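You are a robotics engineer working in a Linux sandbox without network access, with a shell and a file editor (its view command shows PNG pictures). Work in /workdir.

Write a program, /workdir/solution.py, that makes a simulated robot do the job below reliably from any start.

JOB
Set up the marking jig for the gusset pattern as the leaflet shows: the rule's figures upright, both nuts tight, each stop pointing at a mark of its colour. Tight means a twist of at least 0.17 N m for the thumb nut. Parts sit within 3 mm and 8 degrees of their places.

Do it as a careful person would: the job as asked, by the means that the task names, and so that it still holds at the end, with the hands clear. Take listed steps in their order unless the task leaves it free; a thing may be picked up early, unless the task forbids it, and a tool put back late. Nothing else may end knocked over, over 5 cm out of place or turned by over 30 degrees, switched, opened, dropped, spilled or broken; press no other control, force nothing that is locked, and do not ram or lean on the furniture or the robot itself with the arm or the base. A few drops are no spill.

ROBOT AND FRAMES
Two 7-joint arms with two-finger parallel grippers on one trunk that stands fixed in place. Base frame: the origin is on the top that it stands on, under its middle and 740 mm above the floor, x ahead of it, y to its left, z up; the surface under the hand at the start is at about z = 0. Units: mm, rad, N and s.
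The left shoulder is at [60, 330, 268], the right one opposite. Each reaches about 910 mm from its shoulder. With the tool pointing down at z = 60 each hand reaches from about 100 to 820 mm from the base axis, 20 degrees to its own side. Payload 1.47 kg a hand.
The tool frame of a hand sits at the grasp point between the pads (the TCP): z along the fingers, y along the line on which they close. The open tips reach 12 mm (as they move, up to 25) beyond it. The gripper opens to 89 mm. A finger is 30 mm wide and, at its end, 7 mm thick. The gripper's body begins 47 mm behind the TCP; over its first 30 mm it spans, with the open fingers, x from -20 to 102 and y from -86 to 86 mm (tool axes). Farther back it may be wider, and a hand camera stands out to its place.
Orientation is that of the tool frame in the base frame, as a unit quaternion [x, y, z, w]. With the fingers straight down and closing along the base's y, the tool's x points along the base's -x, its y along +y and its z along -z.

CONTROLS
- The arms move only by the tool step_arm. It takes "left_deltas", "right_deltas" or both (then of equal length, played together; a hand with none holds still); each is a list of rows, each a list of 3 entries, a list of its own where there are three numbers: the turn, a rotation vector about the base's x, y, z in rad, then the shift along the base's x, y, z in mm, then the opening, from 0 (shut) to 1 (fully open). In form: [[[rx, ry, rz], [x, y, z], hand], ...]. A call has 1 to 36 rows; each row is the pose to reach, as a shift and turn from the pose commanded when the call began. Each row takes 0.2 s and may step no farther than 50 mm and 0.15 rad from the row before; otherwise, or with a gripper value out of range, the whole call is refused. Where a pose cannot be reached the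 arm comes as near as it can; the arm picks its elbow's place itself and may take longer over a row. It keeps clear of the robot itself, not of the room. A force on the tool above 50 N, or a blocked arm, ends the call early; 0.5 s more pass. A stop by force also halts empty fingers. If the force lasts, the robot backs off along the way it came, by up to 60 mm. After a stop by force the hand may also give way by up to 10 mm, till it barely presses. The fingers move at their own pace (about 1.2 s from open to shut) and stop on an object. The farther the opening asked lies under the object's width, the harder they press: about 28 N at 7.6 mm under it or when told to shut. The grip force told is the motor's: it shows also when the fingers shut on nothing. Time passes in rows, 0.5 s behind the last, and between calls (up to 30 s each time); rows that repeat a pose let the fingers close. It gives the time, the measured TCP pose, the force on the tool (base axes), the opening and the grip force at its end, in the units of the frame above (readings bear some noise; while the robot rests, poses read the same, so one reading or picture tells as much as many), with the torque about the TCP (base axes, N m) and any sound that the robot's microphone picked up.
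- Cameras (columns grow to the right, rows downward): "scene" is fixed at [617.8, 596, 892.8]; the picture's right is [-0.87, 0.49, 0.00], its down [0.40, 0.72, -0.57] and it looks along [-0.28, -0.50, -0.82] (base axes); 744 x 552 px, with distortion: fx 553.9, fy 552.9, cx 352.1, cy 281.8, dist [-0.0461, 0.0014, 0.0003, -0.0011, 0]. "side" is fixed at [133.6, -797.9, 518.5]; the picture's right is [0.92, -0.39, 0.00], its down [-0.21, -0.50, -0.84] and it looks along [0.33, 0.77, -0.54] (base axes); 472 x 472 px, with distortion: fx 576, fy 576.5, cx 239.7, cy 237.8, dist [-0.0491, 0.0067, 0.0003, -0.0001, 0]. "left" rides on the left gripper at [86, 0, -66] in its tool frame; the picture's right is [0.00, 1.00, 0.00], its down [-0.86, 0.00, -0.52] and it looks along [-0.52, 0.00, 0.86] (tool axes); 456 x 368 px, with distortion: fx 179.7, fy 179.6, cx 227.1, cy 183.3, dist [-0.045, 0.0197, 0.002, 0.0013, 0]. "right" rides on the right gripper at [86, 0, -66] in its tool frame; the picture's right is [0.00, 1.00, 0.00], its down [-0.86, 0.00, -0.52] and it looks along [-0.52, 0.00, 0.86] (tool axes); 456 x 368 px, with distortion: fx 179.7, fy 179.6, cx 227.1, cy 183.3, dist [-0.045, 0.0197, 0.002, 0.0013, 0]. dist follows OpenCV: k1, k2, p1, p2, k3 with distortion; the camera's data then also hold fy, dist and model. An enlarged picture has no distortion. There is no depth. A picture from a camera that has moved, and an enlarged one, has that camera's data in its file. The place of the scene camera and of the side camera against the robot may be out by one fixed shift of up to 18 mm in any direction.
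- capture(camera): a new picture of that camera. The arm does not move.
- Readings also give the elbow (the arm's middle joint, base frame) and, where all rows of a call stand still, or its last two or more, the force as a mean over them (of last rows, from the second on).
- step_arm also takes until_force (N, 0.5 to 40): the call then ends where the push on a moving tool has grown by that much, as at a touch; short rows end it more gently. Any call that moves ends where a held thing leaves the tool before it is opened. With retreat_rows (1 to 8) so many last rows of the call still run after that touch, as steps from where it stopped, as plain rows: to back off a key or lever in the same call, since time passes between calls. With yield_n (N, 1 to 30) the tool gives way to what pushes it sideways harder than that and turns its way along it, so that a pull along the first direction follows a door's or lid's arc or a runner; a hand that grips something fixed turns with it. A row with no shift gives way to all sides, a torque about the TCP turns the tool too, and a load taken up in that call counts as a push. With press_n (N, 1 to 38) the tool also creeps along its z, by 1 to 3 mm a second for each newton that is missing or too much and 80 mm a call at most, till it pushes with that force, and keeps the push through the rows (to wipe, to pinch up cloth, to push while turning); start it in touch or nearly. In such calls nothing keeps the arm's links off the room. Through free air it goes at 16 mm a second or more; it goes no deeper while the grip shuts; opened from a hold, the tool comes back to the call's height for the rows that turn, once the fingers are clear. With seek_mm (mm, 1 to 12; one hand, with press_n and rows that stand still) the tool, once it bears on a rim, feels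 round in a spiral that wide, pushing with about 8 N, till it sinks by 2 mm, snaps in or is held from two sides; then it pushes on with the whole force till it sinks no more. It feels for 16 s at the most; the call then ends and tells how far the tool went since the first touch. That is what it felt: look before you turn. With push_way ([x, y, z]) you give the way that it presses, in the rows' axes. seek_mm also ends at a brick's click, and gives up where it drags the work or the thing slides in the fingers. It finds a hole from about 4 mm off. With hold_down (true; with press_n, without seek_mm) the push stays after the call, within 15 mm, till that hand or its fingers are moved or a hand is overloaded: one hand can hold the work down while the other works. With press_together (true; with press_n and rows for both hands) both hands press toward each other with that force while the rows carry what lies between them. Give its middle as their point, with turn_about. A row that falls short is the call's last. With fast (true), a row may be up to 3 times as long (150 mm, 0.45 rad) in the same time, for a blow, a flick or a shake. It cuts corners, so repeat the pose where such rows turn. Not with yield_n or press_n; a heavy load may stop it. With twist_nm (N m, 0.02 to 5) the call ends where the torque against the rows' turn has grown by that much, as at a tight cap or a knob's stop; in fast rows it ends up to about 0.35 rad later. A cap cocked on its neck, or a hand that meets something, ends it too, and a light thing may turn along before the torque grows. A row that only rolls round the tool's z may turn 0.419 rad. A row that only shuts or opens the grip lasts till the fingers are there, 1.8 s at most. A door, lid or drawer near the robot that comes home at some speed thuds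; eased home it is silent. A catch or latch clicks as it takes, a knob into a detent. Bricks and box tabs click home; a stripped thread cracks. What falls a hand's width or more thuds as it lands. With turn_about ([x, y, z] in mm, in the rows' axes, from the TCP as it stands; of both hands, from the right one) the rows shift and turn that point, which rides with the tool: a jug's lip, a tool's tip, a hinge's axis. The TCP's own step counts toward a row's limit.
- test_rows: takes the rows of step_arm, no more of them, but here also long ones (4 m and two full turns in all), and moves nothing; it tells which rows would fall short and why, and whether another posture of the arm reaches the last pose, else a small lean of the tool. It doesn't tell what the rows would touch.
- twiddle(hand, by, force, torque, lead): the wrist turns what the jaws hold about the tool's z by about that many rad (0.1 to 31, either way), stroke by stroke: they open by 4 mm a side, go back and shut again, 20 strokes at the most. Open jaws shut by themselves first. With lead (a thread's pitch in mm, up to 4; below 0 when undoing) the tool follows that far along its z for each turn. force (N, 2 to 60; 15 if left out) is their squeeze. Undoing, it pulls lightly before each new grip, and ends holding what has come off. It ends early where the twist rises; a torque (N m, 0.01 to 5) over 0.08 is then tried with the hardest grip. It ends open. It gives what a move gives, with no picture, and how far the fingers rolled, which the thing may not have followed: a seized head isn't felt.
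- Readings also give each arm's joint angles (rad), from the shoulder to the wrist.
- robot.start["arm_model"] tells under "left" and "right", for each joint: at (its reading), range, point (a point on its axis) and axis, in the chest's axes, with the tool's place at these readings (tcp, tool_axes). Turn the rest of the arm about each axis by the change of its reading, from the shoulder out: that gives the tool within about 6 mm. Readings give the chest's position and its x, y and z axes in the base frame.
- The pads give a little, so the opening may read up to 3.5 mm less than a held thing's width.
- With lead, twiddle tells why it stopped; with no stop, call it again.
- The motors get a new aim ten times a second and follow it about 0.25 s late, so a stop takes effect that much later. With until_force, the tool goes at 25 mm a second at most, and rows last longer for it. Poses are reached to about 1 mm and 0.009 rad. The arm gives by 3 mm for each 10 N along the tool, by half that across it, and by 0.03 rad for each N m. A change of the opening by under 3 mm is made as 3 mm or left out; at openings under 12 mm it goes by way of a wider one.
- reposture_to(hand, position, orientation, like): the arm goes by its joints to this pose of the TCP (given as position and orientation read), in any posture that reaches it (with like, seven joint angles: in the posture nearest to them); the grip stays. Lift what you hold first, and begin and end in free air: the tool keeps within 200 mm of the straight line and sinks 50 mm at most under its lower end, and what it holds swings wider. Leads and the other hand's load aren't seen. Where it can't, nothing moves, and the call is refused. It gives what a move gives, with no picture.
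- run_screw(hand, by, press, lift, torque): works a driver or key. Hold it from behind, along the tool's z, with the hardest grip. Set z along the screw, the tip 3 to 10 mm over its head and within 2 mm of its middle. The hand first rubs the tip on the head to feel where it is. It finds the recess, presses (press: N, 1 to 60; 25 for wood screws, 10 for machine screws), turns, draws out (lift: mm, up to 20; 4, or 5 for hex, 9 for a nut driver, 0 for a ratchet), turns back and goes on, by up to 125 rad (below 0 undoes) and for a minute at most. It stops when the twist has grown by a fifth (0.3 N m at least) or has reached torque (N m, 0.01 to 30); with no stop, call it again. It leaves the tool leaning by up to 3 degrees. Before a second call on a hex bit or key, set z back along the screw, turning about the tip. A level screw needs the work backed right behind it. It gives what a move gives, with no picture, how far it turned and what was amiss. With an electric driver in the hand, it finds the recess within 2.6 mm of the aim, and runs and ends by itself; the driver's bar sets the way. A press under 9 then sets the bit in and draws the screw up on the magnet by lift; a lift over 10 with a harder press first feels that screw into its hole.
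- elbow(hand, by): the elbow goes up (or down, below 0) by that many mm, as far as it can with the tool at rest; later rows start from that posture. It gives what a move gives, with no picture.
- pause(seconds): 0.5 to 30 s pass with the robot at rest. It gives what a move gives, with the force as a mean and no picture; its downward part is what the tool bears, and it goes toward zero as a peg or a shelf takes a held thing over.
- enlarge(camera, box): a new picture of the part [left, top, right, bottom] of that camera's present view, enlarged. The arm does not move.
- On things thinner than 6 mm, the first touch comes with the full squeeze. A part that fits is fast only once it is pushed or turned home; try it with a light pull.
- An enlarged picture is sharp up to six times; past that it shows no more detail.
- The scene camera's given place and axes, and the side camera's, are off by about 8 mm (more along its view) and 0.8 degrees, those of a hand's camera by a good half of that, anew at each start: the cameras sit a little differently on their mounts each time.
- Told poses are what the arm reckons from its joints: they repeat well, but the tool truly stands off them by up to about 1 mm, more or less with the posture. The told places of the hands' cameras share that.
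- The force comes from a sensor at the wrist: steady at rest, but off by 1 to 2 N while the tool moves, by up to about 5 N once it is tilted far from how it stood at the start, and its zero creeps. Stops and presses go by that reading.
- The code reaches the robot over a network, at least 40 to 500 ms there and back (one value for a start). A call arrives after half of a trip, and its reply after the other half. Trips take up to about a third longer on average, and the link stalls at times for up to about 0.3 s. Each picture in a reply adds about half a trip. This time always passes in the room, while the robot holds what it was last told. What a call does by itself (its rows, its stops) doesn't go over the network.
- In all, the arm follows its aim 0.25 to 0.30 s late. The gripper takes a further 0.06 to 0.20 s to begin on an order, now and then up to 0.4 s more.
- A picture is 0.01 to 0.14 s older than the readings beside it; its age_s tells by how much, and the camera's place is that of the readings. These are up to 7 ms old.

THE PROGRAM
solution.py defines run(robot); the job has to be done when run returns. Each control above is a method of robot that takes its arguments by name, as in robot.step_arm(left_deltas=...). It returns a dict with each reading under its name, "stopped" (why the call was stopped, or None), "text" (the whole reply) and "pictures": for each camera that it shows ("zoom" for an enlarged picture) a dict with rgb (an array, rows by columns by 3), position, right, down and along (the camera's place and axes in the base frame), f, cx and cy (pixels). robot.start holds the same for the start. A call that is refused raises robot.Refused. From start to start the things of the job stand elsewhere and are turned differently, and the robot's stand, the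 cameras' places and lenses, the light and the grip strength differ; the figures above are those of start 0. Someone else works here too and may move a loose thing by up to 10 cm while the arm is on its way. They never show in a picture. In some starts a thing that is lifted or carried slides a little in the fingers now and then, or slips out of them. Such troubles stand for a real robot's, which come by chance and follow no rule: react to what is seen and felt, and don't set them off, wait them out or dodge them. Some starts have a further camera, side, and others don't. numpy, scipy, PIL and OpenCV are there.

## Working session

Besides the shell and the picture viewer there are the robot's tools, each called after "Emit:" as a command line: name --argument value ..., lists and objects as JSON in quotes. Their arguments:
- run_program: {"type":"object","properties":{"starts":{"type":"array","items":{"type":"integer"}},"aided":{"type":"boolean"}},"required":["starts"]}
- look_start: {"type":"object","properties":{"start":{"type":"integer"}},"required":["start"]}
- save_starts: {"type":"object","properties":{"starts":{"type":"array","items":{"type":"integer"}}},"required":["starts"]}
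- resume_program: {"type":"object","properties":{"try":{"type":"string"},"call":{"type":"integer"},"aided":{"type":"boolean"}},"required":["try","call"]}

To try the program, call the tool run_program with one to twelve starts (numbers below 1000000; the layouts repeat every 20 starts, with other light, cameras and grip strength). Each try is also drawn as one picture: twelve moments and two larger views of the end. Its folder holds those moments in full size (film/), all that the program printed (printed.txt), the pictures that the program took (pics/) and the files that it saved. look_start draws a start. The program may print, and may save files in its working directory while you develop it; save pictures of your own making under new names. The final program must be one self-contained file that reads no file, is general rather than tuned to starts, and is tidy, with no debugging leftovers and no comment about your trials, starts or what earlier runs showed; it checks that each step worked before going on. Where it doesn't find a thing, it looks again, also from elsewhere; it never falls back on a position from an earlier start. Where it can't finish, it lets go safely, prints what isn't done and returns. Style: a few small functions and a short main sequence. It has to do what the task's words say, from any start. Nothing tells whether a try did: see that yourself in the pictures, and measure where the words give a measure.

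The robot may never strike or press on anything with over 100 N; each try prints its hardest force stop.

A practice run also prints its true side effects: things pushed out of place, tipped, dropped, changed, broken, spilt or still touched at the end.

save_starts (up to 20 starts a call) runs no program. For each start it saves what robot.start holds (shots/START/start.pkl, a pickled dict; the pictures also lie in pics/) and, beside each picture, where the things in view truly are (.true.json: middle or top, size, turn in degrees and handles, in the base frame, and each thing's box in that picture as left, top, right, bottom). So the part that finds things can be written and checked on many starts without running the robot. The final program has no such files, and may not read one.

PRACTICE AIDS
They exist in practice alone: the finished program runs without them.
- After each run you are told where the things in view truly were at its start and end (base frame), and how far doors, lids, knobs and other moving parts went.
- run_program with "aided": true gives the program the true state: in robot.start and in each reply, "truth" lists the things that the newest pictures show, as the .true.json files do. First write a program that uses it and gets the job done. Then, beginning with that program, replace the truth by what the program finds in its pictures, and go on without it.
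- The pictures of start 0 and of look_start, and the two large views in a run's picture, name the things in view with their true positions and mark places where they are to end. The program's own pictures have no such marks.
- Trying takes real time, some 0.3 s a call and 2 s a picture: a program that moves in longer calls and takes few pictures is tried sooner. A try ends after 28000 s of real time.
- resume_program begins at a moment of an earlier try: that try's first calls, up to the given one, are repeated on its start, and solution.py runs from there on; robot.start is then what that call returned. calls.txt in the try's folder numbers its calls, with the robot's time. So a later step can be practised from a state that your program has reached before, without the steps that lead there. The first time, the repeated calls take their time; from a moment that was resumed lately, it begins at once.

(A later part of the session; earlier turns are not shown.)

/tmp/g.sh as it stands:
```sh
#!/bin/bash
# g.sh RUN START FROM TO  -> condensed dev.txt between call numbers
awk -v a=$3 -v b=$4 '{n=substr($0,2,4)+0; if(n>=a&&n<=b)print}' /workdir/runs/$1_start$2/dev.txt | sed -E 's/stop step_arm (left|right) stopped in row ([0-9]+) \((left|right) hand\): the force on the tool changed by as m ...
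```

```bash
cd /workdir; ls runs/023_start21; grep -n "red stop" runs/023_start21/dev.txt | cut -c1-200 | head -50
```

```text
calls.txt
dev.txt
film
film.png
log.pkl
pics
printed.txt
solution.py
22:[ 124    151]    locate red stop at [ 591. -333.   20.] m0.90 [ 605.1 -336.9    8.5] yaw30.2 up90.0 1.2s | err [-1.8 -1.8  0.5] tyaw -66.0 ttilt 90
23:[ 124    151]    locate red stop at [ 389. -306.   20.] m0.93 [ 385.6 -306.4   21.6] yaw-107.3 up0.0 0.8s | err [-1.7 -1.1  0.5] tyaw -108.0 ttilt 0
24:[ 124    151]    locate red stop at [ 431. -428.   20.] m0.75 [ 427.5 -424.8   21.8] yaw72.6 up0.0 3.6s | err [ 6.8 -4.1  0.7] tyaw -108.0 ttilt 0
162:[ 441    928] marks {'red stop': array([1., 4., 7.]), 'yellow stop': array([2., 9.]), 'blue stop': array([ 6., 11.])}
164:[ 449    939] LEG red stop right from [ 427.5 -424.8   21.8] yaw72.6 up0.0 w19.5/30 gc0.4 lean0>0 str 0.1 0.1 tight 0.3 0.0 SEAT [198.9  20.1  19.7] yaw23.6 up0.1 1.5s
165:[ 452    945]    see red stop m0.74 d[ 0.2  0.3 -0.6] a0.5 [ 427.7 -424.5   21.2] yaw72.3 up0.4 | err [ 7.  -3.9  0.1] tyaw -108.0 ttilt 0
166:[ 454    949]    see red stop m0.71 d[-0.1  0.1 -0. ] a0.3 [ 427.6 -424.4   21.1] yaw72.1 up0.5 | err [ 6.9 -3.8  0. ] tyaw -108.0 ttilt 0
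168:[ 460    961]    see red stop m0.92 d[-0.3  0.  -1.1] a0.5 [197.9  20.3  55.9] yaw23.5 up0.3 | err [ 3.7 -9.8 -1.1] tyaw -157.0 ttilt 1
170:[ 463    962]    see red stop m0.91 d[-0.2 -0.  -0.4] a0.9 [198.8  19.1  37.5] yaw23.4 up1.1 | err [  3.5 -10.1  -1.5] tyaw -157.0 ttilt 1
172:[ 466    964]    see red stop m0.93 d[-0.2 -0.1 -0.3] a0.6 [199.5  20.   37.4] yaw22.9 up0.7 | err [  2.2 -10.1  -1.7] tyaw -157.0 ttilt 0
179:[ 476    976]    see red stop m0.74 d[-0.5 -0.5  0.2] a1.6 [198.7  19.3  20.1] yaw21.9 up0.8 | err [ 3.4 -9.9  0. ] tyaw -156.0 ttilt 0
180:[ 476    976] PLACED red stop off 1.1
181:[ 478    976] LEG red stop right from [ 385.6 -306.4   21.6] yaw-107.3 up0.0 w15.6/27 gc0.4 lean0>0 str 0.2 0.0 tight 0.3 0.0 SEAT [269.1  49.9  19.9] yaw23.3 up0.1 0.5s
182:[ 481    980]    see red stop m0.97 d[ 0.3  0.3 -0.3] a0.4 [ 386.  -306.2   21.3] yaw-107.7 up0.3 | err [-1.3 -0.8  0.3] tyaw -108.0 ttilt 0
183:[ 483    983]    see red stop m0.96 d[-0.1  0.  -0.4] a0.1 [ 385.9 -306.2   20.9] yaw-107.7 up0.3 | err [-1.4 -0.8 -0.2] tyaw -108.0 ttilt 0
185:[ 489    995]    see red stop m0.87 d[-0.2  0.  -1. ] a0.1 [269.3  49.9  55.6] yaw23.5 up0.4 | err [ 0.1 -2.2 -1.4] tyaw 23.0 ttilt 0
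187:[ 492    997]    see red stop m0.87 d[ 0.  -0.1 -0.2] a0.8 [268.5  49.8  37.5] yaw23.5 up0.8 | err [ 0.3 -1.4 -1.6] tyaw 23.0 ttilt 1
192:[ 499   1006]    see red stop m0.98 d[ 0.2 -0.5  0. ] a0.6 [268.5  49.8  20.1] yaw22.8 up0.5 | err [ 0.2 -1.4  0. ] tyaw 23.0 ttilt 0
193:[ 499   1006] PLACED red stop off 0.6
195:[ 507   1026] LEG red stop left from [ 605.1 -336.9    8.5] yaw30.2 up90.0 w19.5/30 gc1.9 lean50>40 str 0.8 0.1 tight 0.3 0.0 REST [ 401.7 -116.1   12. ] yaw30.0 up0.0 7.9s
196:[ 510   1032]    see red stop m0.96 d[4.  0.4 0.9] a0.2 [ 609.1 -336.5    9.4] yaw89.5 up90.1 | err [ 2.2 -1.4  1.4] tyaw -66.0 ttilt 90
197:[ 512   1036]    see red stop m0.90 d[-0.3  0.3 -0. ] a0.3 [ 608.8 -336.2    9.4] yaw63.1 up90.0 | err [ 1.9 -1.   1.4] tyaw -66.0 ttilt 90
199:[ 518   1050]    see red stop m0.81 d[-1.7 -0.4 -0.6] a0.7 [ 399.2 -117.    48.3] yaw30.5 up0.8 | err [-0.5 -0.8  0.2] tyaw 30.0 ttilt 2
200:[ 520   1052]    see red stop m0.60 d[-1.2 -0.6 -0.4] a0.5 [ 400.7 -116.4   17. ] yaw30.1 up0.9 | err [-2.1 -2.3 -0.1] tyaw 30.0 ttilt 1
201:[ 520   1052]    see red stop m0.60 d[1.2 0.8 0.5] a1.2 [ 403.1 -114.9   17.9] yaw30.3 up0.8 | err [ 0.4 -0.8  0.8] tyaw 30.0 ttilt 1
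202:[ 522   1053]    see red stop m0.69 d[1.  0.6 0.3] a0.3 [ 403.  -115.2   18.4] yaw29.9 up0.5 | err [-1.7 -1.1  0.3] tyaw 29.0 ttilt 2
203:[ 522   1053]    see red stop m0.61 d[2.2 1.3 0.8] a2.0 [ 404.3 -114.4   18.9] yaw29.8 up2.1 | err [-0.4 -0.2  0.8] tyaw 29.0 ttilt 2
204:[ 524   1054]    see red stop m0.64 d[-0.6 -0.3 -0.2] a0.4 [ 401.  -116.4   18.4] yaw29.9 up0.4 | err [-1.8 -1.3 -0.6] tyaw 29.0 ttilt 2
205:[ 524   1054]    see red stop m0.57 d[0.7 0.4 0.4] a2.4 [ 402.3 -115.6   19.1] yaw29.8 up2.6 | err [-0.4 -0.4  0. ] tyaw 29.0 ttilt 2
207:[ 530   1062]    see red stop m0.98 d[ 1.4 -0.6 -0.2] a0.6 [ 403.2 -116.7   11.8] yaw29.9 up0.6 | err [-0.6 -1.6 -0.3] tyaw 29.0 ttilt 0
208:[ 532   1062] LEG red stop left from [ 403.2 -116.7   11.8] yaw29.9 up0.6 w15.6/27 gc0.4 lean1>0 str 0.0 0.0 tight 0.3 0.0 SEAT [338.3  80.4  20. ] yaw23.3 up0.1 0.6s
209:[ 535   1067]    see red stop m0.95 d[1.5 1.3 0. ] a0.5 [ 404.7 -115.4   11.8] yaw29.5 up0.4 | err [ 0.9 -0.4 -0.3] tyaw 29.0 ttilt 0
210:[ 537   1071]    see red stop m0.94 d[0.2 0.1 0.3] a0.3 [ 404.9 -115.3   12.2] yaw29.3 up0.3 | err [ 1.1 -0.3  0.1] tyaw 29.0 ttilt 0
212:[ 543   1081]    see red stop m0.83 d[-0.1  1.4 -0.8] a0.4 [338.5  81.9  56.2] yaw23.8 up0.3 | err [ 1.3  0.8 -0.9] tyaw 24.0 ttilt 1
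214:[ 546   1083]    see red stop m0.83 d[ 0.2 -0.2  0.2] a0.3 [339.6  80.9  38.1] yaw23.2 up0.5 | err [ 1.3  0.8 -1. ] tyaw 23.0 ttilt 1
216:[ 549   1084]    see red stop m0.84 d[ 0.1 -0.1  0.1] a0.2 [341.   81.   37.3] yaw23.6 up0.7 | err [ 0.8  0.9 -0.8] tyaw 24.0 ttilt 1
218:[ 552   1085]    see red stop m0.84 d[ 0.1 -0.1  0.1] a0.3 [339.7  81.1  38.2] yaw23.4 up0.3 | err [ 1.5 -0.  -0.8] tyaw 24.0 ttilt 0
223:[ 559   1094]    see red stop m0.93 d[-0.  -0.4  0.1] a0.4 [339.8  81.   19.8] yaw23.8 up0.2 | err [ 1.6 -0.1 -0.3] tyaw 24.0 ttilt 0
224:[ 559   1094] PLACED red stop off 0.5
344:[ 800   1436]    see red stop m0.82 d[-0.2  0.   0.1] a1.0 [268.2  49.5  20.1] yaw22.3 up0.1 | err [-0.1 -1.7 -0. ] tyaw 23.0 ttilt 0
345:[ 800   1436]    see red stop m0.78 d[ 0.3 -0.2  0.4] a1.1 [198.7  19.2  20.5] yaw23.1 up1.3 | err [ 3.5 -9.9  0.5] tyaw -156.0 ttilt 0
352:[ 818   1449]    see red stop m0.83 d[-0.5  0.   0.1] a0.4 [338.2  79.8  20.3] yaw23.7 up0.1 | err [ 0.  -1.4  0.2] tyaw 24.0 ttilt 0
```

```bash
cd /workdir; /tmp/g.sh 023 23 190 520 | grep -v "locate\|jig d" | head -70
```

```text
[195 315] elbow right q[-0.3 -0.5 -0.5 2.3 -0.2 1.3 0.2] [-35.2 -325. 550. ]
[197 315] test right 36 row 32, 35, 36 (row 32: the arm would meet the robot's body; short by 3.0 mm and 0.0 rad; no clear posture reaches the last pose f
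[198 315] test right 19 row 17, 19 (row 17: the arm would meet the robot's body; short by 3.0 mm and 0.0 rad; no clear posture reaches the last pose from 
[199 315] test right 20 row 18, 20 (row 18: the arm would meet the robot's body; short by 3.0 mm and 0.0 rad; no clear posture reaches the last pose from 
[200 315] test right 36 row 32, 35, 36 (row 32: the arm would meet the robot's body; short by 3.0 mm and 0.0 rad; no clear posture reaches the last pose f
[201 315] test right 21 row 19, 20, 21 (row 19: the arm would meet the robot's body; short by 6.0 mm and 0.0 rad; no clear posture reaches the last pose f
[202 315] test right 22 row 20, 21, 22 (row 20: the arm would meet the robot's body; short by 6.0 mm and 0.0 rad; no clear posture reaches the last pose f
[203 315] test right 23 row 21, 22, 23 (row 21: the arm would meet the robot's body; short by 6.0 mm and 0.0 rad; no clear posture reaches the last pose f
[204 315] test right 21 row 19, 20, 21 (row 19: the arm would meet the robot's body; short by 6.0 mm and 0.0 rad; no clear posture reaches the last pose f
[205 315] test right 19 row 18, 19 (row 18: the arm would meet the robot's body; short by 5.0 mm and 0.0 rad; no clear posture reaches the last pose from 
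[206 315] test right 19 row 18, 19 (row 18: the arm would meet the robot's body; short by 5.0 mm and 0.0 rad; no clear posture reaches the last pose from 
[207 315] test right 20 row 19, 20 (row 19: the arm would meet the robot's body; short by 5.0 mm and 0.0 rad; no clear posture reaches the last pose from 
[208 315] test right 19 row 18, 19 (row 18: the arm would meet the robot's body; short by 5.0 mm and 0.0 rad; no clear posture reaches the last pose from 
[210 315] LEG nut right from [284.6 80.3 -0. ] yaw-90.0 up1.8 w24.0/35 gc0.1 lean2>0 str 0.1 0.1 tight 0.3 0.0 SEAT [194. 274. 29.] yaw167.4 up0.0 1.1s
[213 323] see nut m0.77 d[0.3 0.3 0.1] a3.0 [2.849e+02 8.050e+01 1.000e-01] yaw-87.0 up1.7 | err [0.7 -0.5 0. ] tyaw 165.0 tt 0
[215 328] see nut m0.81 d[-0.1 0.2 1.1] a2.9 [284.8 80.8 1.1] yaw-89.9 up1.6 | err [0.6 -0.2 1.1] tyaw 165.0 tt 0
[217 333] grip 16.0 -> 23.6 27.4N F[-0.2 -0.9 0.6] at [284. 80.8 30.4] q[0.7 0.4 0.3 2.3 -0.3 0.6 -0.3]
[221 340] see nut m0.91 d[0.1 0.1 -0. ] a0.1 [194.4 274.1 59.4] yaw167.9 up0.3 | err [0.3 0.1 1.3] tyaw 63.0 tt 1
[224 342] see nut m0.92 d[0. 0.1 0.1] a0.0 [194. 274.2 41.7] yaw167.4 up0.4 | err [0. 0.2 0.6] tyaw 62.0 tt 1
[226 346] touch r10 [193.7, 274.1, 59.3] [0.1, -0.7, 0.6] 
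[227 347] feel short 1.9 at [193.7 274.1 59.3] F[0.1 -0.4 0.4]
[228 348] grip 35.0 -> 34.8 0.0N F[0. -0.2 0.5] at [193.7 274.1 59.3] q[1.3 0.7 0.1 1.5 -0.1 0.9 1.6]
[231 352] see nut m0.80 d[0.6 -0.3 0.1] a1.8 [194.8 273.7 29.8] yaw167.6 up1.7 | err [0.6 -0.3 0.7] tyaw 63.0 tt 0
[231 352] PLACED nut off 0.7
[232 352] test right 33 row 23 (row 23: the arm would meet the robot's body; short by 38.0 mm and 0.0 rad; another posture of the arm reaches the last pos
[233 352] test right 19 row 13, 14 (row 13: the arm would meet the other arm; short by 16.0 mm and 0.035 rad; another posture of the arm reaches the last 
[234 352] test right 22 row 16, 17 (row 16: the arm would meet the other arm; short by 17.0 mm and 0.035 rad; another posture of the arm reaches the last 
[235 352] test right 33 row 20, 21, 22, 23 (row 20: the arm would meet the other arm; short by 10.0 mm and 0.035 rad; another posture of the arm reaches t
[236 352] STROKES right 2.62
[245 375] stroke 2.6 False [194.6 273.2 52.3]
[248 389] stroke 2.6 False [193.9 273.9 52.2]
[251 403] stroke 2.6 False [194.1 273.8 52.2]
[254 418] stroke 2.6 False [193.7 274.3 52.5]
[257 432] stroke 2.6 False [194.4 273.5 52.8]
[260 446] stroke 2.6 False [193.9 274.2 51.7]
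[263 460] stroke 2.6 False [193.7 274.1 53.1]
[266 474] stroke 2.6 False [194.2 273.9 52.7]
[269 487] stroke 2.6 False [194.3 273.6 51.9]
[272 502] stroke 2.6 False [194. 273.8 52.9]
[275 516] stroke 2.6 False [194.1 273.8 52.3]
[278 530] stroke 2.6 False [194.3 273.7 51.7]
[281 544] stroke 2.6 False [193.6 274. 53.3]
[284 558] stroke 2.6 False [193.9 273.9 52. ]
[286 577] stop twiddle right the twist at the wrist rose to the torque asked for [194.1, 274.1, 53.4] [-1.0, -0.1, -0.1] 
[287 578] stroke 2.6 True [194.1 274.1 53.4]
[290 588] stroke 0.7 False [193.9 273.4 52.6]
[291 588] grip 36.0 -> 36.0 0.0N F[-0.6 -0.2 0.2] at [193.9 273.4 52.6] q[1.1 0.7 0.4 1.6 -0.3 0.9 0.3]
[295 592] see nut m0.81 d[0.2 0.1 0.9] a0.0 [194.6 274.2 24.9] yaw2.5 up0.0 | err [0.6 0.2 1.9] tyaw 62.0 tt 0
[301 608] elbow left q[-0.3 -0.5 -0.5 2.3 -0.2 1.3 0.2] [-35.1 323.1 550. ]
[303 608] LEG nut left from [516.3 421.3 12.6] yaw-20.4 up90.0 w24.0/35 gc1.1 lean40>50 str 0.4 0.8 tight 0.7 0.6 REST [464. 120. 0.] yaw60.0 up0.0 4.3s
[306 614] see nut m0.85 d[-0.4 0.4 -0.2] a0.1 [516. 421.8 12.5] yaw135.7 up90.0 
[308 618] see nut m0.82 d[0.3 -0.2 -0.5] a0.3 [516.2 421.5 11.9] yaw143.3 up90.2 
[310 624] grip 16.0 -> 23.6 26.9N F[0.2 0.1 0.3] at [494.6 433. 30.3] q[-0. 0.3 -0.3 2.5 1.8 0.6 0.7]
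[315 638] see nut m0.85 d[-0. -0.7 -0.2] a0.2 [463.1 117.7 32. ] yaw60.1 up0.3 
[317 640] see nut m0.83 d[0. -0.1 -0.1] a0.0 [464.5 119.9 11.2] yaw60.0 up0.3 
[318 642] touch r8 [474.2, 138.2, 27.6] [-0.2, 0.6, 0.2] 
[319 643] feel short 4.6 at [473.9 138.1 27.6] F[0.1 0.7 0. ]
[320 645] grip 35.0 -> 34.4 0.0N F[0. 0.7 0.1] at [473.9 138.1 27.6] q[0.1 0.6 0. 2. 0.8 1.2 -2.6]
[323 648] see nut m0.74 d[0.4 0.8 -0.2] a2.0 [4.644e+02 1.208e+02 -2.000e-01] yaw60.0 up2.0 
[325 648] LEG nut left from [4.644e+02 1.208e+02 -2.000e-01] yaw135.0 up2.0 w24.0/35 gc0.1 lean2>0 str 0.0 0.0 tight 0.3 0.0 SEAT [530.1 288.6 29.9] yaw92.5 up0.0 0.6s
[328 654] see nut m0.77 d[0.5 -0.2 -0.2] a3.1 [4.649e+02 1.205e+02 -4.000e-01] yaw138.0 up2.0 
[330 658] see nut m0.78 d[-0. 0.5 -1.7] a0.2 [464.8 121.1 -2.1] yaw138.1 up1.8 
[332 664] grip 16.0 -> 24.0 27.5N F[-0.2 0.3 0. ] at [465.7 121.3 27.2] q[0.5 0.3 -0. 2.3 0. 0.6 -0.3]
[336 670] see nut m0.87 d[0.4 0.3 -0.9] a0.4 [530.7 289. 61.1] yaw92.7 up0.5 
[339 672] see nut m0.88 d[0.2 0.3 -0.4] a0.2 [531.1 286.9 40.6] yaw92.3 up0.7 
[342 673] see nut m0.88 d[0.1 0.2 -0.2] a0.0 [529.9 288. 40.9] yaw92.3 up0.3 
[345 678] grip 35.0 -> 34.8 0.1N F[0. 0.4 -0.1] at [529.5 286.3 57.9] q[0.2 0.3 -0.1 2.2 0. 0.6 -1.5]
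[348 681] see nut m0.75 d[-0.2 -3.1 -0.6] a1.5 [529.9 284.3 28. ] yaw92.5 up1.6 
[348 681] PLACED nut off 3.1
[349 681] STROKES left 2.62
```

```bash
cd /workdir; ls; wc -l src/*.py
```

```text
dev.txt
dev_tail.py
devlib.py
mont.py
pics
runs
shots
show.py
solution.py
src
start0
  205 src/a_geom.py
  151 src/b_shapes.py
   87 src/c_view.py
  114 src/d_fit.py
  211 src/d_search.py
  215 src/e_arm.py
  291 src/f_bench.py
  200 src/g_plan.py
  321 src/h_work.py
   83 src/z_dev.py
 1878 total
```

```bash
cd /workdir; cat src/a_geom.py src/b_shapes.py
```

```text
"""Set up the gusset marking jig as its leaflet shows."""
import contextlib
import functools
import itertools
import operator
from dataclasses import dataclass

import cv2
import numpy as np
from scipy.spatial import ConvexHull
from scipy.spatial.transform import Rotation

# ---------------------------------------------------------------- poses (4 x 4, mm)

X, Y, Z = np.eye(3)
inv = np.linalg.inv
norm = np.linalg.norm
first = operator.itemgetter(0)


def pose(shift=(0, 0, 0), turn=(0, 0, 0)):
    T = np.eye(4)
    T[:3, :3] = cv2.Rodrigues(np.array(turn, float))[0]
    T[:3, 3] = shift
    return T


def flat(x, y, z=0.0, yaw=0.0):
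    return pose((x, y, z), (0, 0, yaw))


def frame(origin, y_axis, z_axis):
    T = pose(origin)
    T[:3, :3] = np.c_[np.cross(y_axis, z_axis), y_axis, z_axis]
    return T


def apply(T, points):
    return np.asarray(points, float) @ T[:3, :3].T + T[:3, 3]


def shifted(T, shift):
    return pose(shift) @ T


def yaw_of(T):
    return np.arctan2(T[1, 0], T[0, 0])


def turn_between(A, B):
    """Rotation vector, in base axes, that turns A into B."""
    return Rotation.from_matrix(B[:3, :3] @ A[:3, :3].T).as_rotvec()


def gap(A, B):
    """Distance (mm) and angle (degrees) between two poses."""
    return norm(A[:3, 3] - B[:3, 3]), np.degrees(norm(turn_between(A, B)))


def unit(v):
    return v / (norm(v, axis=-1, keepdims=True) + 1e-12)


def lifted(T, height):
    return shifted(T, (0, 0, height))


def backed(tool, distance):
    return tool @ pose((0, 0, -distance))


def lean_of(tool):
    """How many degrees the tool is off pointing straight down."""
    return np.degrees(np.arccos(np.clip(-tool[2, 2], -1, 1)))


def distinct(directions):
    """The directions without those that repeat or oppose an earlier one."""
    return directions[~np.triu(abs(directions @ directions.T) > 0.999, 1).any(0)]


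# ---------------------------------------------------------------- shapes made of convex solids

class Solid:
    """A convex body: its corners, its face planes and its edges with their two faces."""

    def __init__(self, corners):
        self.corners = np.array(corners, float)
        hull = ConvexHull(self.corners)
        self.planes = np.unique(hull.equations.round(4), axis=0)
        self.edges = []
        for i, neighbours in enumerate(hull.neighbors):
            for k, j in enumerate(neighbours):
                normals = hull.equations[[i, j], :3]
                if j > i and normals[0] @ normals[1] < 0.9999:
                    self.edges.append((*self.corners[np.delete(hull.simplices[i], k)], *normals))
        self.faces = distinct(self.planes[:, :3])
        self.runs = distinct(unit(np.array([b - a for a, b, *_ in self.edges])))
        self.centre = (self.corners.min(0) + self.corners.max(0)) / 2
        self.radius = norm(self.corners - self.centre, axis=1).max()

    def distance(self, points):
        """Negative inside; outside it is never more than the true distance."""
        return (points @ self.planes[:, :3].T + self.planes[:, 3]).max(1)

    def hides(self, eye, points):
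        at_eye = self.planes[:, :3] @ eye + self.planes[:, 3] + 0.2
        at_end = points @ self.planes[:, :3].T + self.planes[:, 3] + 0.2
        cross = at_eye / (at_eye - at_end + 1e-12)
        enter = np.where(at_eye > 0, np.where(at_end < 0, cross, 2), 0).max(1)
        leave = np.where((at_eye <= 0) & (at_end > 0), cross, 1).min(1)
        return enter < leave


def box(xs, ys, zs):
    return Solid(list(itertools.product(xs, ys, zs)))


def circle(x, y, z, radius, n=24):
    a = np.arange(n) * 2 * np.pi / n
    return np.c_[x + radius * np.cos(a), y + radius * np.sin(a), np.full(n, z)]


def rectangle(x, y, z, half_x, half_y):
    return np.array([[x + i * half_x, y + j * half_y, z] for i, j in ((-1, -1), (1, -1), (1, 1), (-1, 1))])


def turned(profile, x=0, y=0, n=24):
    """A round solid from (radius, height) pairs."""
    return Solid(np.vstack([circle(x, y, z, r, n) for r, z in profile]))


def along(a, b, spacing):
    n = max(1, round(norm(b - a) / spacing))
    return a + np.outer((np.arange(n) + 0.5) / n, b - a)


class Shape:
    """Solids, and closed outlines drawn on them, sampled along their edges."""

    def __init__(self, solids, outlines=(), spacing=1.5, downward=()):
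        self.solids = solids
        self.corners = np.vstack([s.corners for s in solids])
        self.centre = (self.corners.min(0) + self.corners.max(0)) / 2
        self.radius = norm(self.corners - self.centre, axis=1).max()
        edges = [e for s in solids for e in s.edges]
        for loops, normal in ((outlines, Z), (downward, -Z)):
            edges += [(a, b, normal, normal) for loop in loops for a, b in zip(loop, np.roll(loop, -1, 0))]
        samples = np.array([[p, unit(b - a), n0, n1] for a, b, n0, n1 in edges
                            for p in along(a, b, max(spacing, norm(b - a) / 40))])
        self.points, self.tangents, self.normals = samples[:, 0], samples[:, 1], samples[:, 2:]
        bend = (samples[:, 2] * samples[:, 3]).sum(1)
        self.sharp = (bend < 0.85) | (bend > 0.9999)

    def distance(self, points):
        return np.min([s.distance(points) for s in self.solids], 0)

    def hides(self, eye, points):
        hidden = np.zeros(len(points), bool)
        rays = unit(points - eye)
        for s in self.solids:
            near = np.flatnonzero(norm(np.cross(rays, s.centre - eye), axis=1) < s.radius)
            if len(near):
                hidden[near] |= s.hides(eye, points[near])
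        return hidden

    def visible(self, eye):
        """Indices of the edge samples that show from the eye, and which of them are silhouette."""
        facing = np.einsum('nkj,nj->nk', self.normals, unit(eye - self.points)) > 0.02
        rim = facing[:, 0] != facing[:, 1]
        seen = np.flatnonzero(rim | (facing.all(1) & self.sharp))
        seen = seen[~self.hides(eye, self.points[seen])]
        return seen, rim[seen]


def separation(a, A, b, B):
    """The width of the widest slab between two solids at these poses; negative if they overlap."""
    T = inv(A) @ B
    across = np.cross(a.runs[:, None], b.runs @ T[:3, :3].T).reshape(-1, 3)
    axes = np.vstack([a.faces, b.faces @ T[:3, :3].T, unit(across[norm(across, axis=1) > 0.05])])
    one, other = a.corners @ axes.T, apply(T, b.corners) @ axes.T
    return np.maximum(one.min(0) - other.max(0), other.min(0) - one.max(0)).max()


class Space:
    """The room that some things take up."""

    def __init__(self, things):
        self.bodies = [(solid, thing.pose) for thing in things for solid in thing.shape.solids]
        corners = [apply(T, solid.corners) for solid, T in self.bodies]
        self.low, self.high = np.array([c.min(0) for c in corners]), np.array([c.max(0) for c in corners])

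    def clearance(self, shape, T, enough, hopeless=-np.inf):
        """How far the shape keeps off the things; exact only between hopeless and enough."""
        least = enough
        for solid in shape.solids:
            corners = apply(T, solid.corners)
            gaps = np.maximum(self.low - corners.max(0), corners.min(0) - self.high).max(1)
            for k in np.flatnonzero(gaps < least):
                least = min(least, max(gaps[k], separation(solid, T, *self.bodies[k])))
                if least < hopeless:
                    return least
        return least




# ---------------------------------------------------------------- the things of the job

SLOTS = 25.4 * np.arange(-5, 6)


def block(x, y, half_x, half_y, bottom, top):
    return box((x - half_x, x + half_x), (y - half_y, y + half_y), (bottom, top))


def peg(y=0):
    return Solid(np.vstack([rectangle(0, y, 1, 4, 6), rectangle(0, y, -9.8, 4, 6), rectangle(0, y, -12, 2.5, 4.5)]))


def tray():
    return ([block(0, 0, 159.5, 109.5, 0, 7)] + [block(0, y, 159.5, 2, 0, 11) for y in (-107.5, 107.5)]
            + [block(x, 0, 2, 109.5, 0, 11) for x in (-157.5, 157.5)])


def line(a, b):
    return np.array([a, b], float)


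def fingertip(opening):
    """How far the fingertips reach beyond the TCP."""
    return np.sqrt(55 ** 2 - (opening / 2 - 8.94) ** 2) - 29.64


@functools.cache
def hand_shape(opening, shut_to=None, wrist=True):
    """The hand in its tool frame, fingers first; they include the way that they go in shutting to a width."""
    half, inner = opening / 2, (shut_to or opening) / 2
    tip = max(fingertip(opening), fingertip(2 * inner))
    solids = []
    for s in (-1, 1):
        knuckle = ((half + 3, tip - 40), (half + 18, tip - 42), (min(half + 50, 88), tip - 66), (50, -75), (10, -47))
        solids += [box((-15.3, 15.3), (s * inner, s * (half + 7)), (tip - 40, tip)),
                   box((-8.5, 8.5), (s * (half + 1), s * (half + 13.5)), (tip - 45, tip - 8)),
                   Solid([(x, s * y, z) for x in (-14, 14) for y, z in knuckle])]
    solids.append(Solid(np.vstack([rectangle(0, 0, -47, 25, 52), rectangle(0, 0, -150, 38, 52)])))
    if wrist:
        camera = ((92, -61), (107, -84), (86, -104), (30, -128), (66, -78))
        solids += [Solid([(x, y, z) for y in (-16, 16) for x, z in camera]), block(-43, 0, 14, 18, -120, -80),
                   turned(((50, -140), (50, -270)), n=12)]
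    return Shape(solids, spacing=4)


WRIST = Shape([turned(((30, -180), (70, -215), (82, -250), (60, -295)), 42, 0, 12)], spacing=20)
JIG = Shape([block(0, 0, 190, 72, 0, 20), turned(((9, 20), (9, 32)), 172, -45)]
            + [turned(((3, 20), (3, 34), (2, 35)), x, 23, 12) for x in (-168, 168)]
            + [turned(((2.5, 20), (2.5, 26), (1.35, 28)), x, y, 12) for x, y in ((-142, -23), (142, -35))],
            [rectangle(x, 52, 20, 4.3, 6.3) for x in SLOTS]
            + [rectangle(-165, y, 20, 4.4, 6.4) for y in (-25, -55)] + [circle(172, -45, 32, 5.5)], spacing=3)
LEFT_TRAY = Shape(tray() + [block(-110, -79, 14, 14, 7, 31), block(-20, -79, 29.7, 12.8, 7, 21)]
                  + [block(x, y, 4.8, 20, 7, 21) for x in (-100, 100) for y in (-19, 59)]
                  + [turned(((r, 7), (r, top)), x, -79, 8) for x in (70, 130) for r, top in ((7, 13), (2.6, 23))],
                  [rectangle(x, -79, 21, 6.4, 4.4) for x in (-35, -5)], spacing=3)
RIGHT_TRAY = Shape(tray() + [block(37.5, 25, 14.7, 62.5, 7, 21), block(113.7, 0, 14.7, 87.5, 7, 21)],
                   [rectangle(x, y, 21, 6.4, 4.4) for x in (37.5, 113.7) for y in (-75, -25, 25, 75)][1:], spacing=3)
LEAFLET = Shape([Solid([(x, y, z) for y in (-210, 210) for x, z in ((0, 0), (0, 5), (154, 270), (300, 0))])], spacing=5)
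TABLE = Shape([box((-200, 1000), (-900, 900), (-100, 0))])
TRUNK = Shape([turned(((55, 0), (55, 85)), n=12), block(-10, 0, 90, 26, 75, 113), turned(((25, 100), (25, 700)), -15, 0, 8)]
              + [turned(((r, 0), (r, top)), 60, y, 12) for y in (-330, 330) for r, top in ((67, 15), (52, 330))], spacing=20)


@dataclass(eq=False)
class Kind:
    """A kind of loose part. Its frame has z up and its origin on the face that it sits on in the jig."""
    name: str
    count: int
    shape: Shape
    colours: tuple        # its own, then those of its trim
    waists: list = ()     # boxes that can be gripped: middle, half sizes, the axis to shut along, and a cost
    likeness: int = 1     # how many turns about z leave it the same
    rests: tuple = ()     # directions that may point up when it is put aside
    entry: float = 0.0    # how far above its seat it meets the jig's studs, pins or slots
    slack: tuple = (0, 0, 0)  # how far short a finger's touch may stop the hand in taking, resting and fitting it
    lean: float = 62.0    # how many degrees the hand may lean in fitting it
    bite: float = 0.0     # how far under a flat strip the fingertips reach to hold it by its edges
    squeeze: float = 8.0  # how far under its width the fingers are told to shut
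    leeway: float = 2.3   # how far off its place it may be seen to sit
    marks: tuple = ()     # points where the trim's colours tell its ends apart

    def turns(self):
        return [flat(0, 0, 0, 2 * np.pi * k / self.likeness) for k in range(self.likeness)]


RULE = Kind(
    "rule", 1,
    Shape([block(0, 0, 180, 15, 0, 3)],
          [circle(x, 0, 3, 3.6) for x in (-168, 168)] + [line((x, -14, 3), (x, 14, 3)) for x in (-160, -152.4)]
          + [line((x, y, 3), (x, y + 5, 3)) for x in SLOTS for y in (-10, 9.5)]),
    ("pale", "red"), entry=15, slack=(2, 0, 8), lean=45, bite=6.5, squeeze=2.5, marks=[(-156.2, y, 3) for y in (-8, 0, 8)])
PATTERN = Kind(
    "pattern", 1,
    Shape([block(0, 0, 152.4, 29, 0, 2)],
          [circle(-142, 0, 2, 3.1), circle(142, -12, 2, 3.1), circle(-85, -4, 2, 23.2, 48), circle(108, -4, 2, 23.2, 48),
           line((0, -27, 2), (0, 18, 2))]),
    ("cream", "red", "gold", "blue"), entry=8, slack=(2, 0, 8), lean=45, bite=3.7, squeeze=2.5, marks=[(x, 25.5, 2) for x in SLOTS])
NUT = Kind(
    "nut", 2,
    Shape([turned(((11.3, 3.8), (12, 4.5), (12, 13.2), (11.3, 13.9))), turned(((7.3, 0), (7.3, 5)))],
          [circle(0, 0, 13.9, 3.5)], downward=[circle(0, 0, 0, 3.5)]),
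    ("gold", "cream", "pale"), [((0, 0, 8.9), (3, 12, 4.4), 1, 0)],
    likeness=24, rests=(Z, X, -X), entry=6, slack=(0, 5.5, 0), lean=1, leeway=4.8)
FENCE = Kind(
    "fence", 1, Shape([block(0, 0, 10.75, 27.75, 0.2, 17.9), peg(-15), peg(15)]),
    ("dark", "pale"), [((0, 0, 9), (10.75, 16, 8.8), 0, 0), ((0, 0, 9), (10.75, 27.75, 8.8), 1, 0.3),
                       ((7.6, 0, 9), (3.1, 16, 8.85), 2, 1)],
    likeness=2, rests=(Z, X, -X, -Z), entry=12)
STOP = Shape([block(0, 0, 7.8, 9.75, 0.3, 19.8), peg(),
              Solid([(x, y, z) for z in (4.8, 9) for x, y in ((-5.9, -9.6), (5.9, -9.6), (0, -18.8))])])
STOP_WAISTS = [((0, 0, 10), (7.8, 9.75, 9.75), 0, 0), ((0, 0, 14.7), (7.8, 9.75, 5.1), 1, 0),
               ((0, 0, 3.9), (3, 4.5, 15.9), 2, 1), ((0, -4.5, 6.9), (0.5, 14.25, 0.5), 1, 2)]
STOPS = [Kind(f"{name} stop", count, STOP, (colour,), STOP_WAISTS, rests=(Z, X, -X, -Y, -Z), entry=12)
         for name, colour, count in (("red", "red", 3), ("yellow", "gold", 2), ("blue", "blue", 2))]
SQUARE = Kind(
    "try square", 1,
    Shape([box((-33.5, 37.9), (12.1, 25.3), (0.5, 18.7)), box((-38, 38), (10.6, 27), (0, 1)),
           box((-38, -21.6), (-27.3, 12), (0, 1))], [circle(x, 18.6, 18.7, 2.7, 12) for x in (-20, 24)]),
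    ("brown", "table", "dark", "gold"), [((0, 18.7, 11), (14, 6.6, 7.7), 1, 0), ((2.2, 18.7, 11), (35.7, 6.6, 7.7), 0, 1.5)],
    rests=(Z,))
WEIGHT = Kind(
    "weight", 2,
    Shape([turned(((20.6, 0), (20.6, 14.3), (7, 15.3))), turned(((6.8, 14), (6.8, 26))),
           turned(((9.6, 25), (9.6, 35.3), (8.6, 36.3)))]),
    ("gold", "cream", "pale"), [((0, 0, 30), (3, 9.6, 5.5), 1, 0), ((0, 0, 8), (4, 20.6, 6.3), 1, 0.3)],
    likeness=24, rests=(Z,))
PENCIL = Kind(
    "pencil", 1, Shape([turned(((3.9, 0), (3.9, 90), (0.3, 108)), n=12)]),
    ("green", "wood", "dark"), [((0, 0, 70), (3, 3.7, 14), 1, 0)],
    likeness=24, rests=(X, -X), entry=26, lean=85, leeway=16, marks=[(0, 0, z) for z in (94, 96, 98)])
KINDS = [RULE, PATTERN, PENCIL, FENCE, SQUARE, WEIGHT, *STOPS, NUT]


@dataclass(eq=False)
class Thing:
    """Something on the bench. A part has a kind, and a place in the jig's frame once it is fitted."""
    shape: Shape
    pose: np.ndarray
    kind: Kind = None
    place: np.ndarray = None
    moves: int = 0

    @property
    def centre(self):
        return apply(self.pose, self.shape.centre)
```

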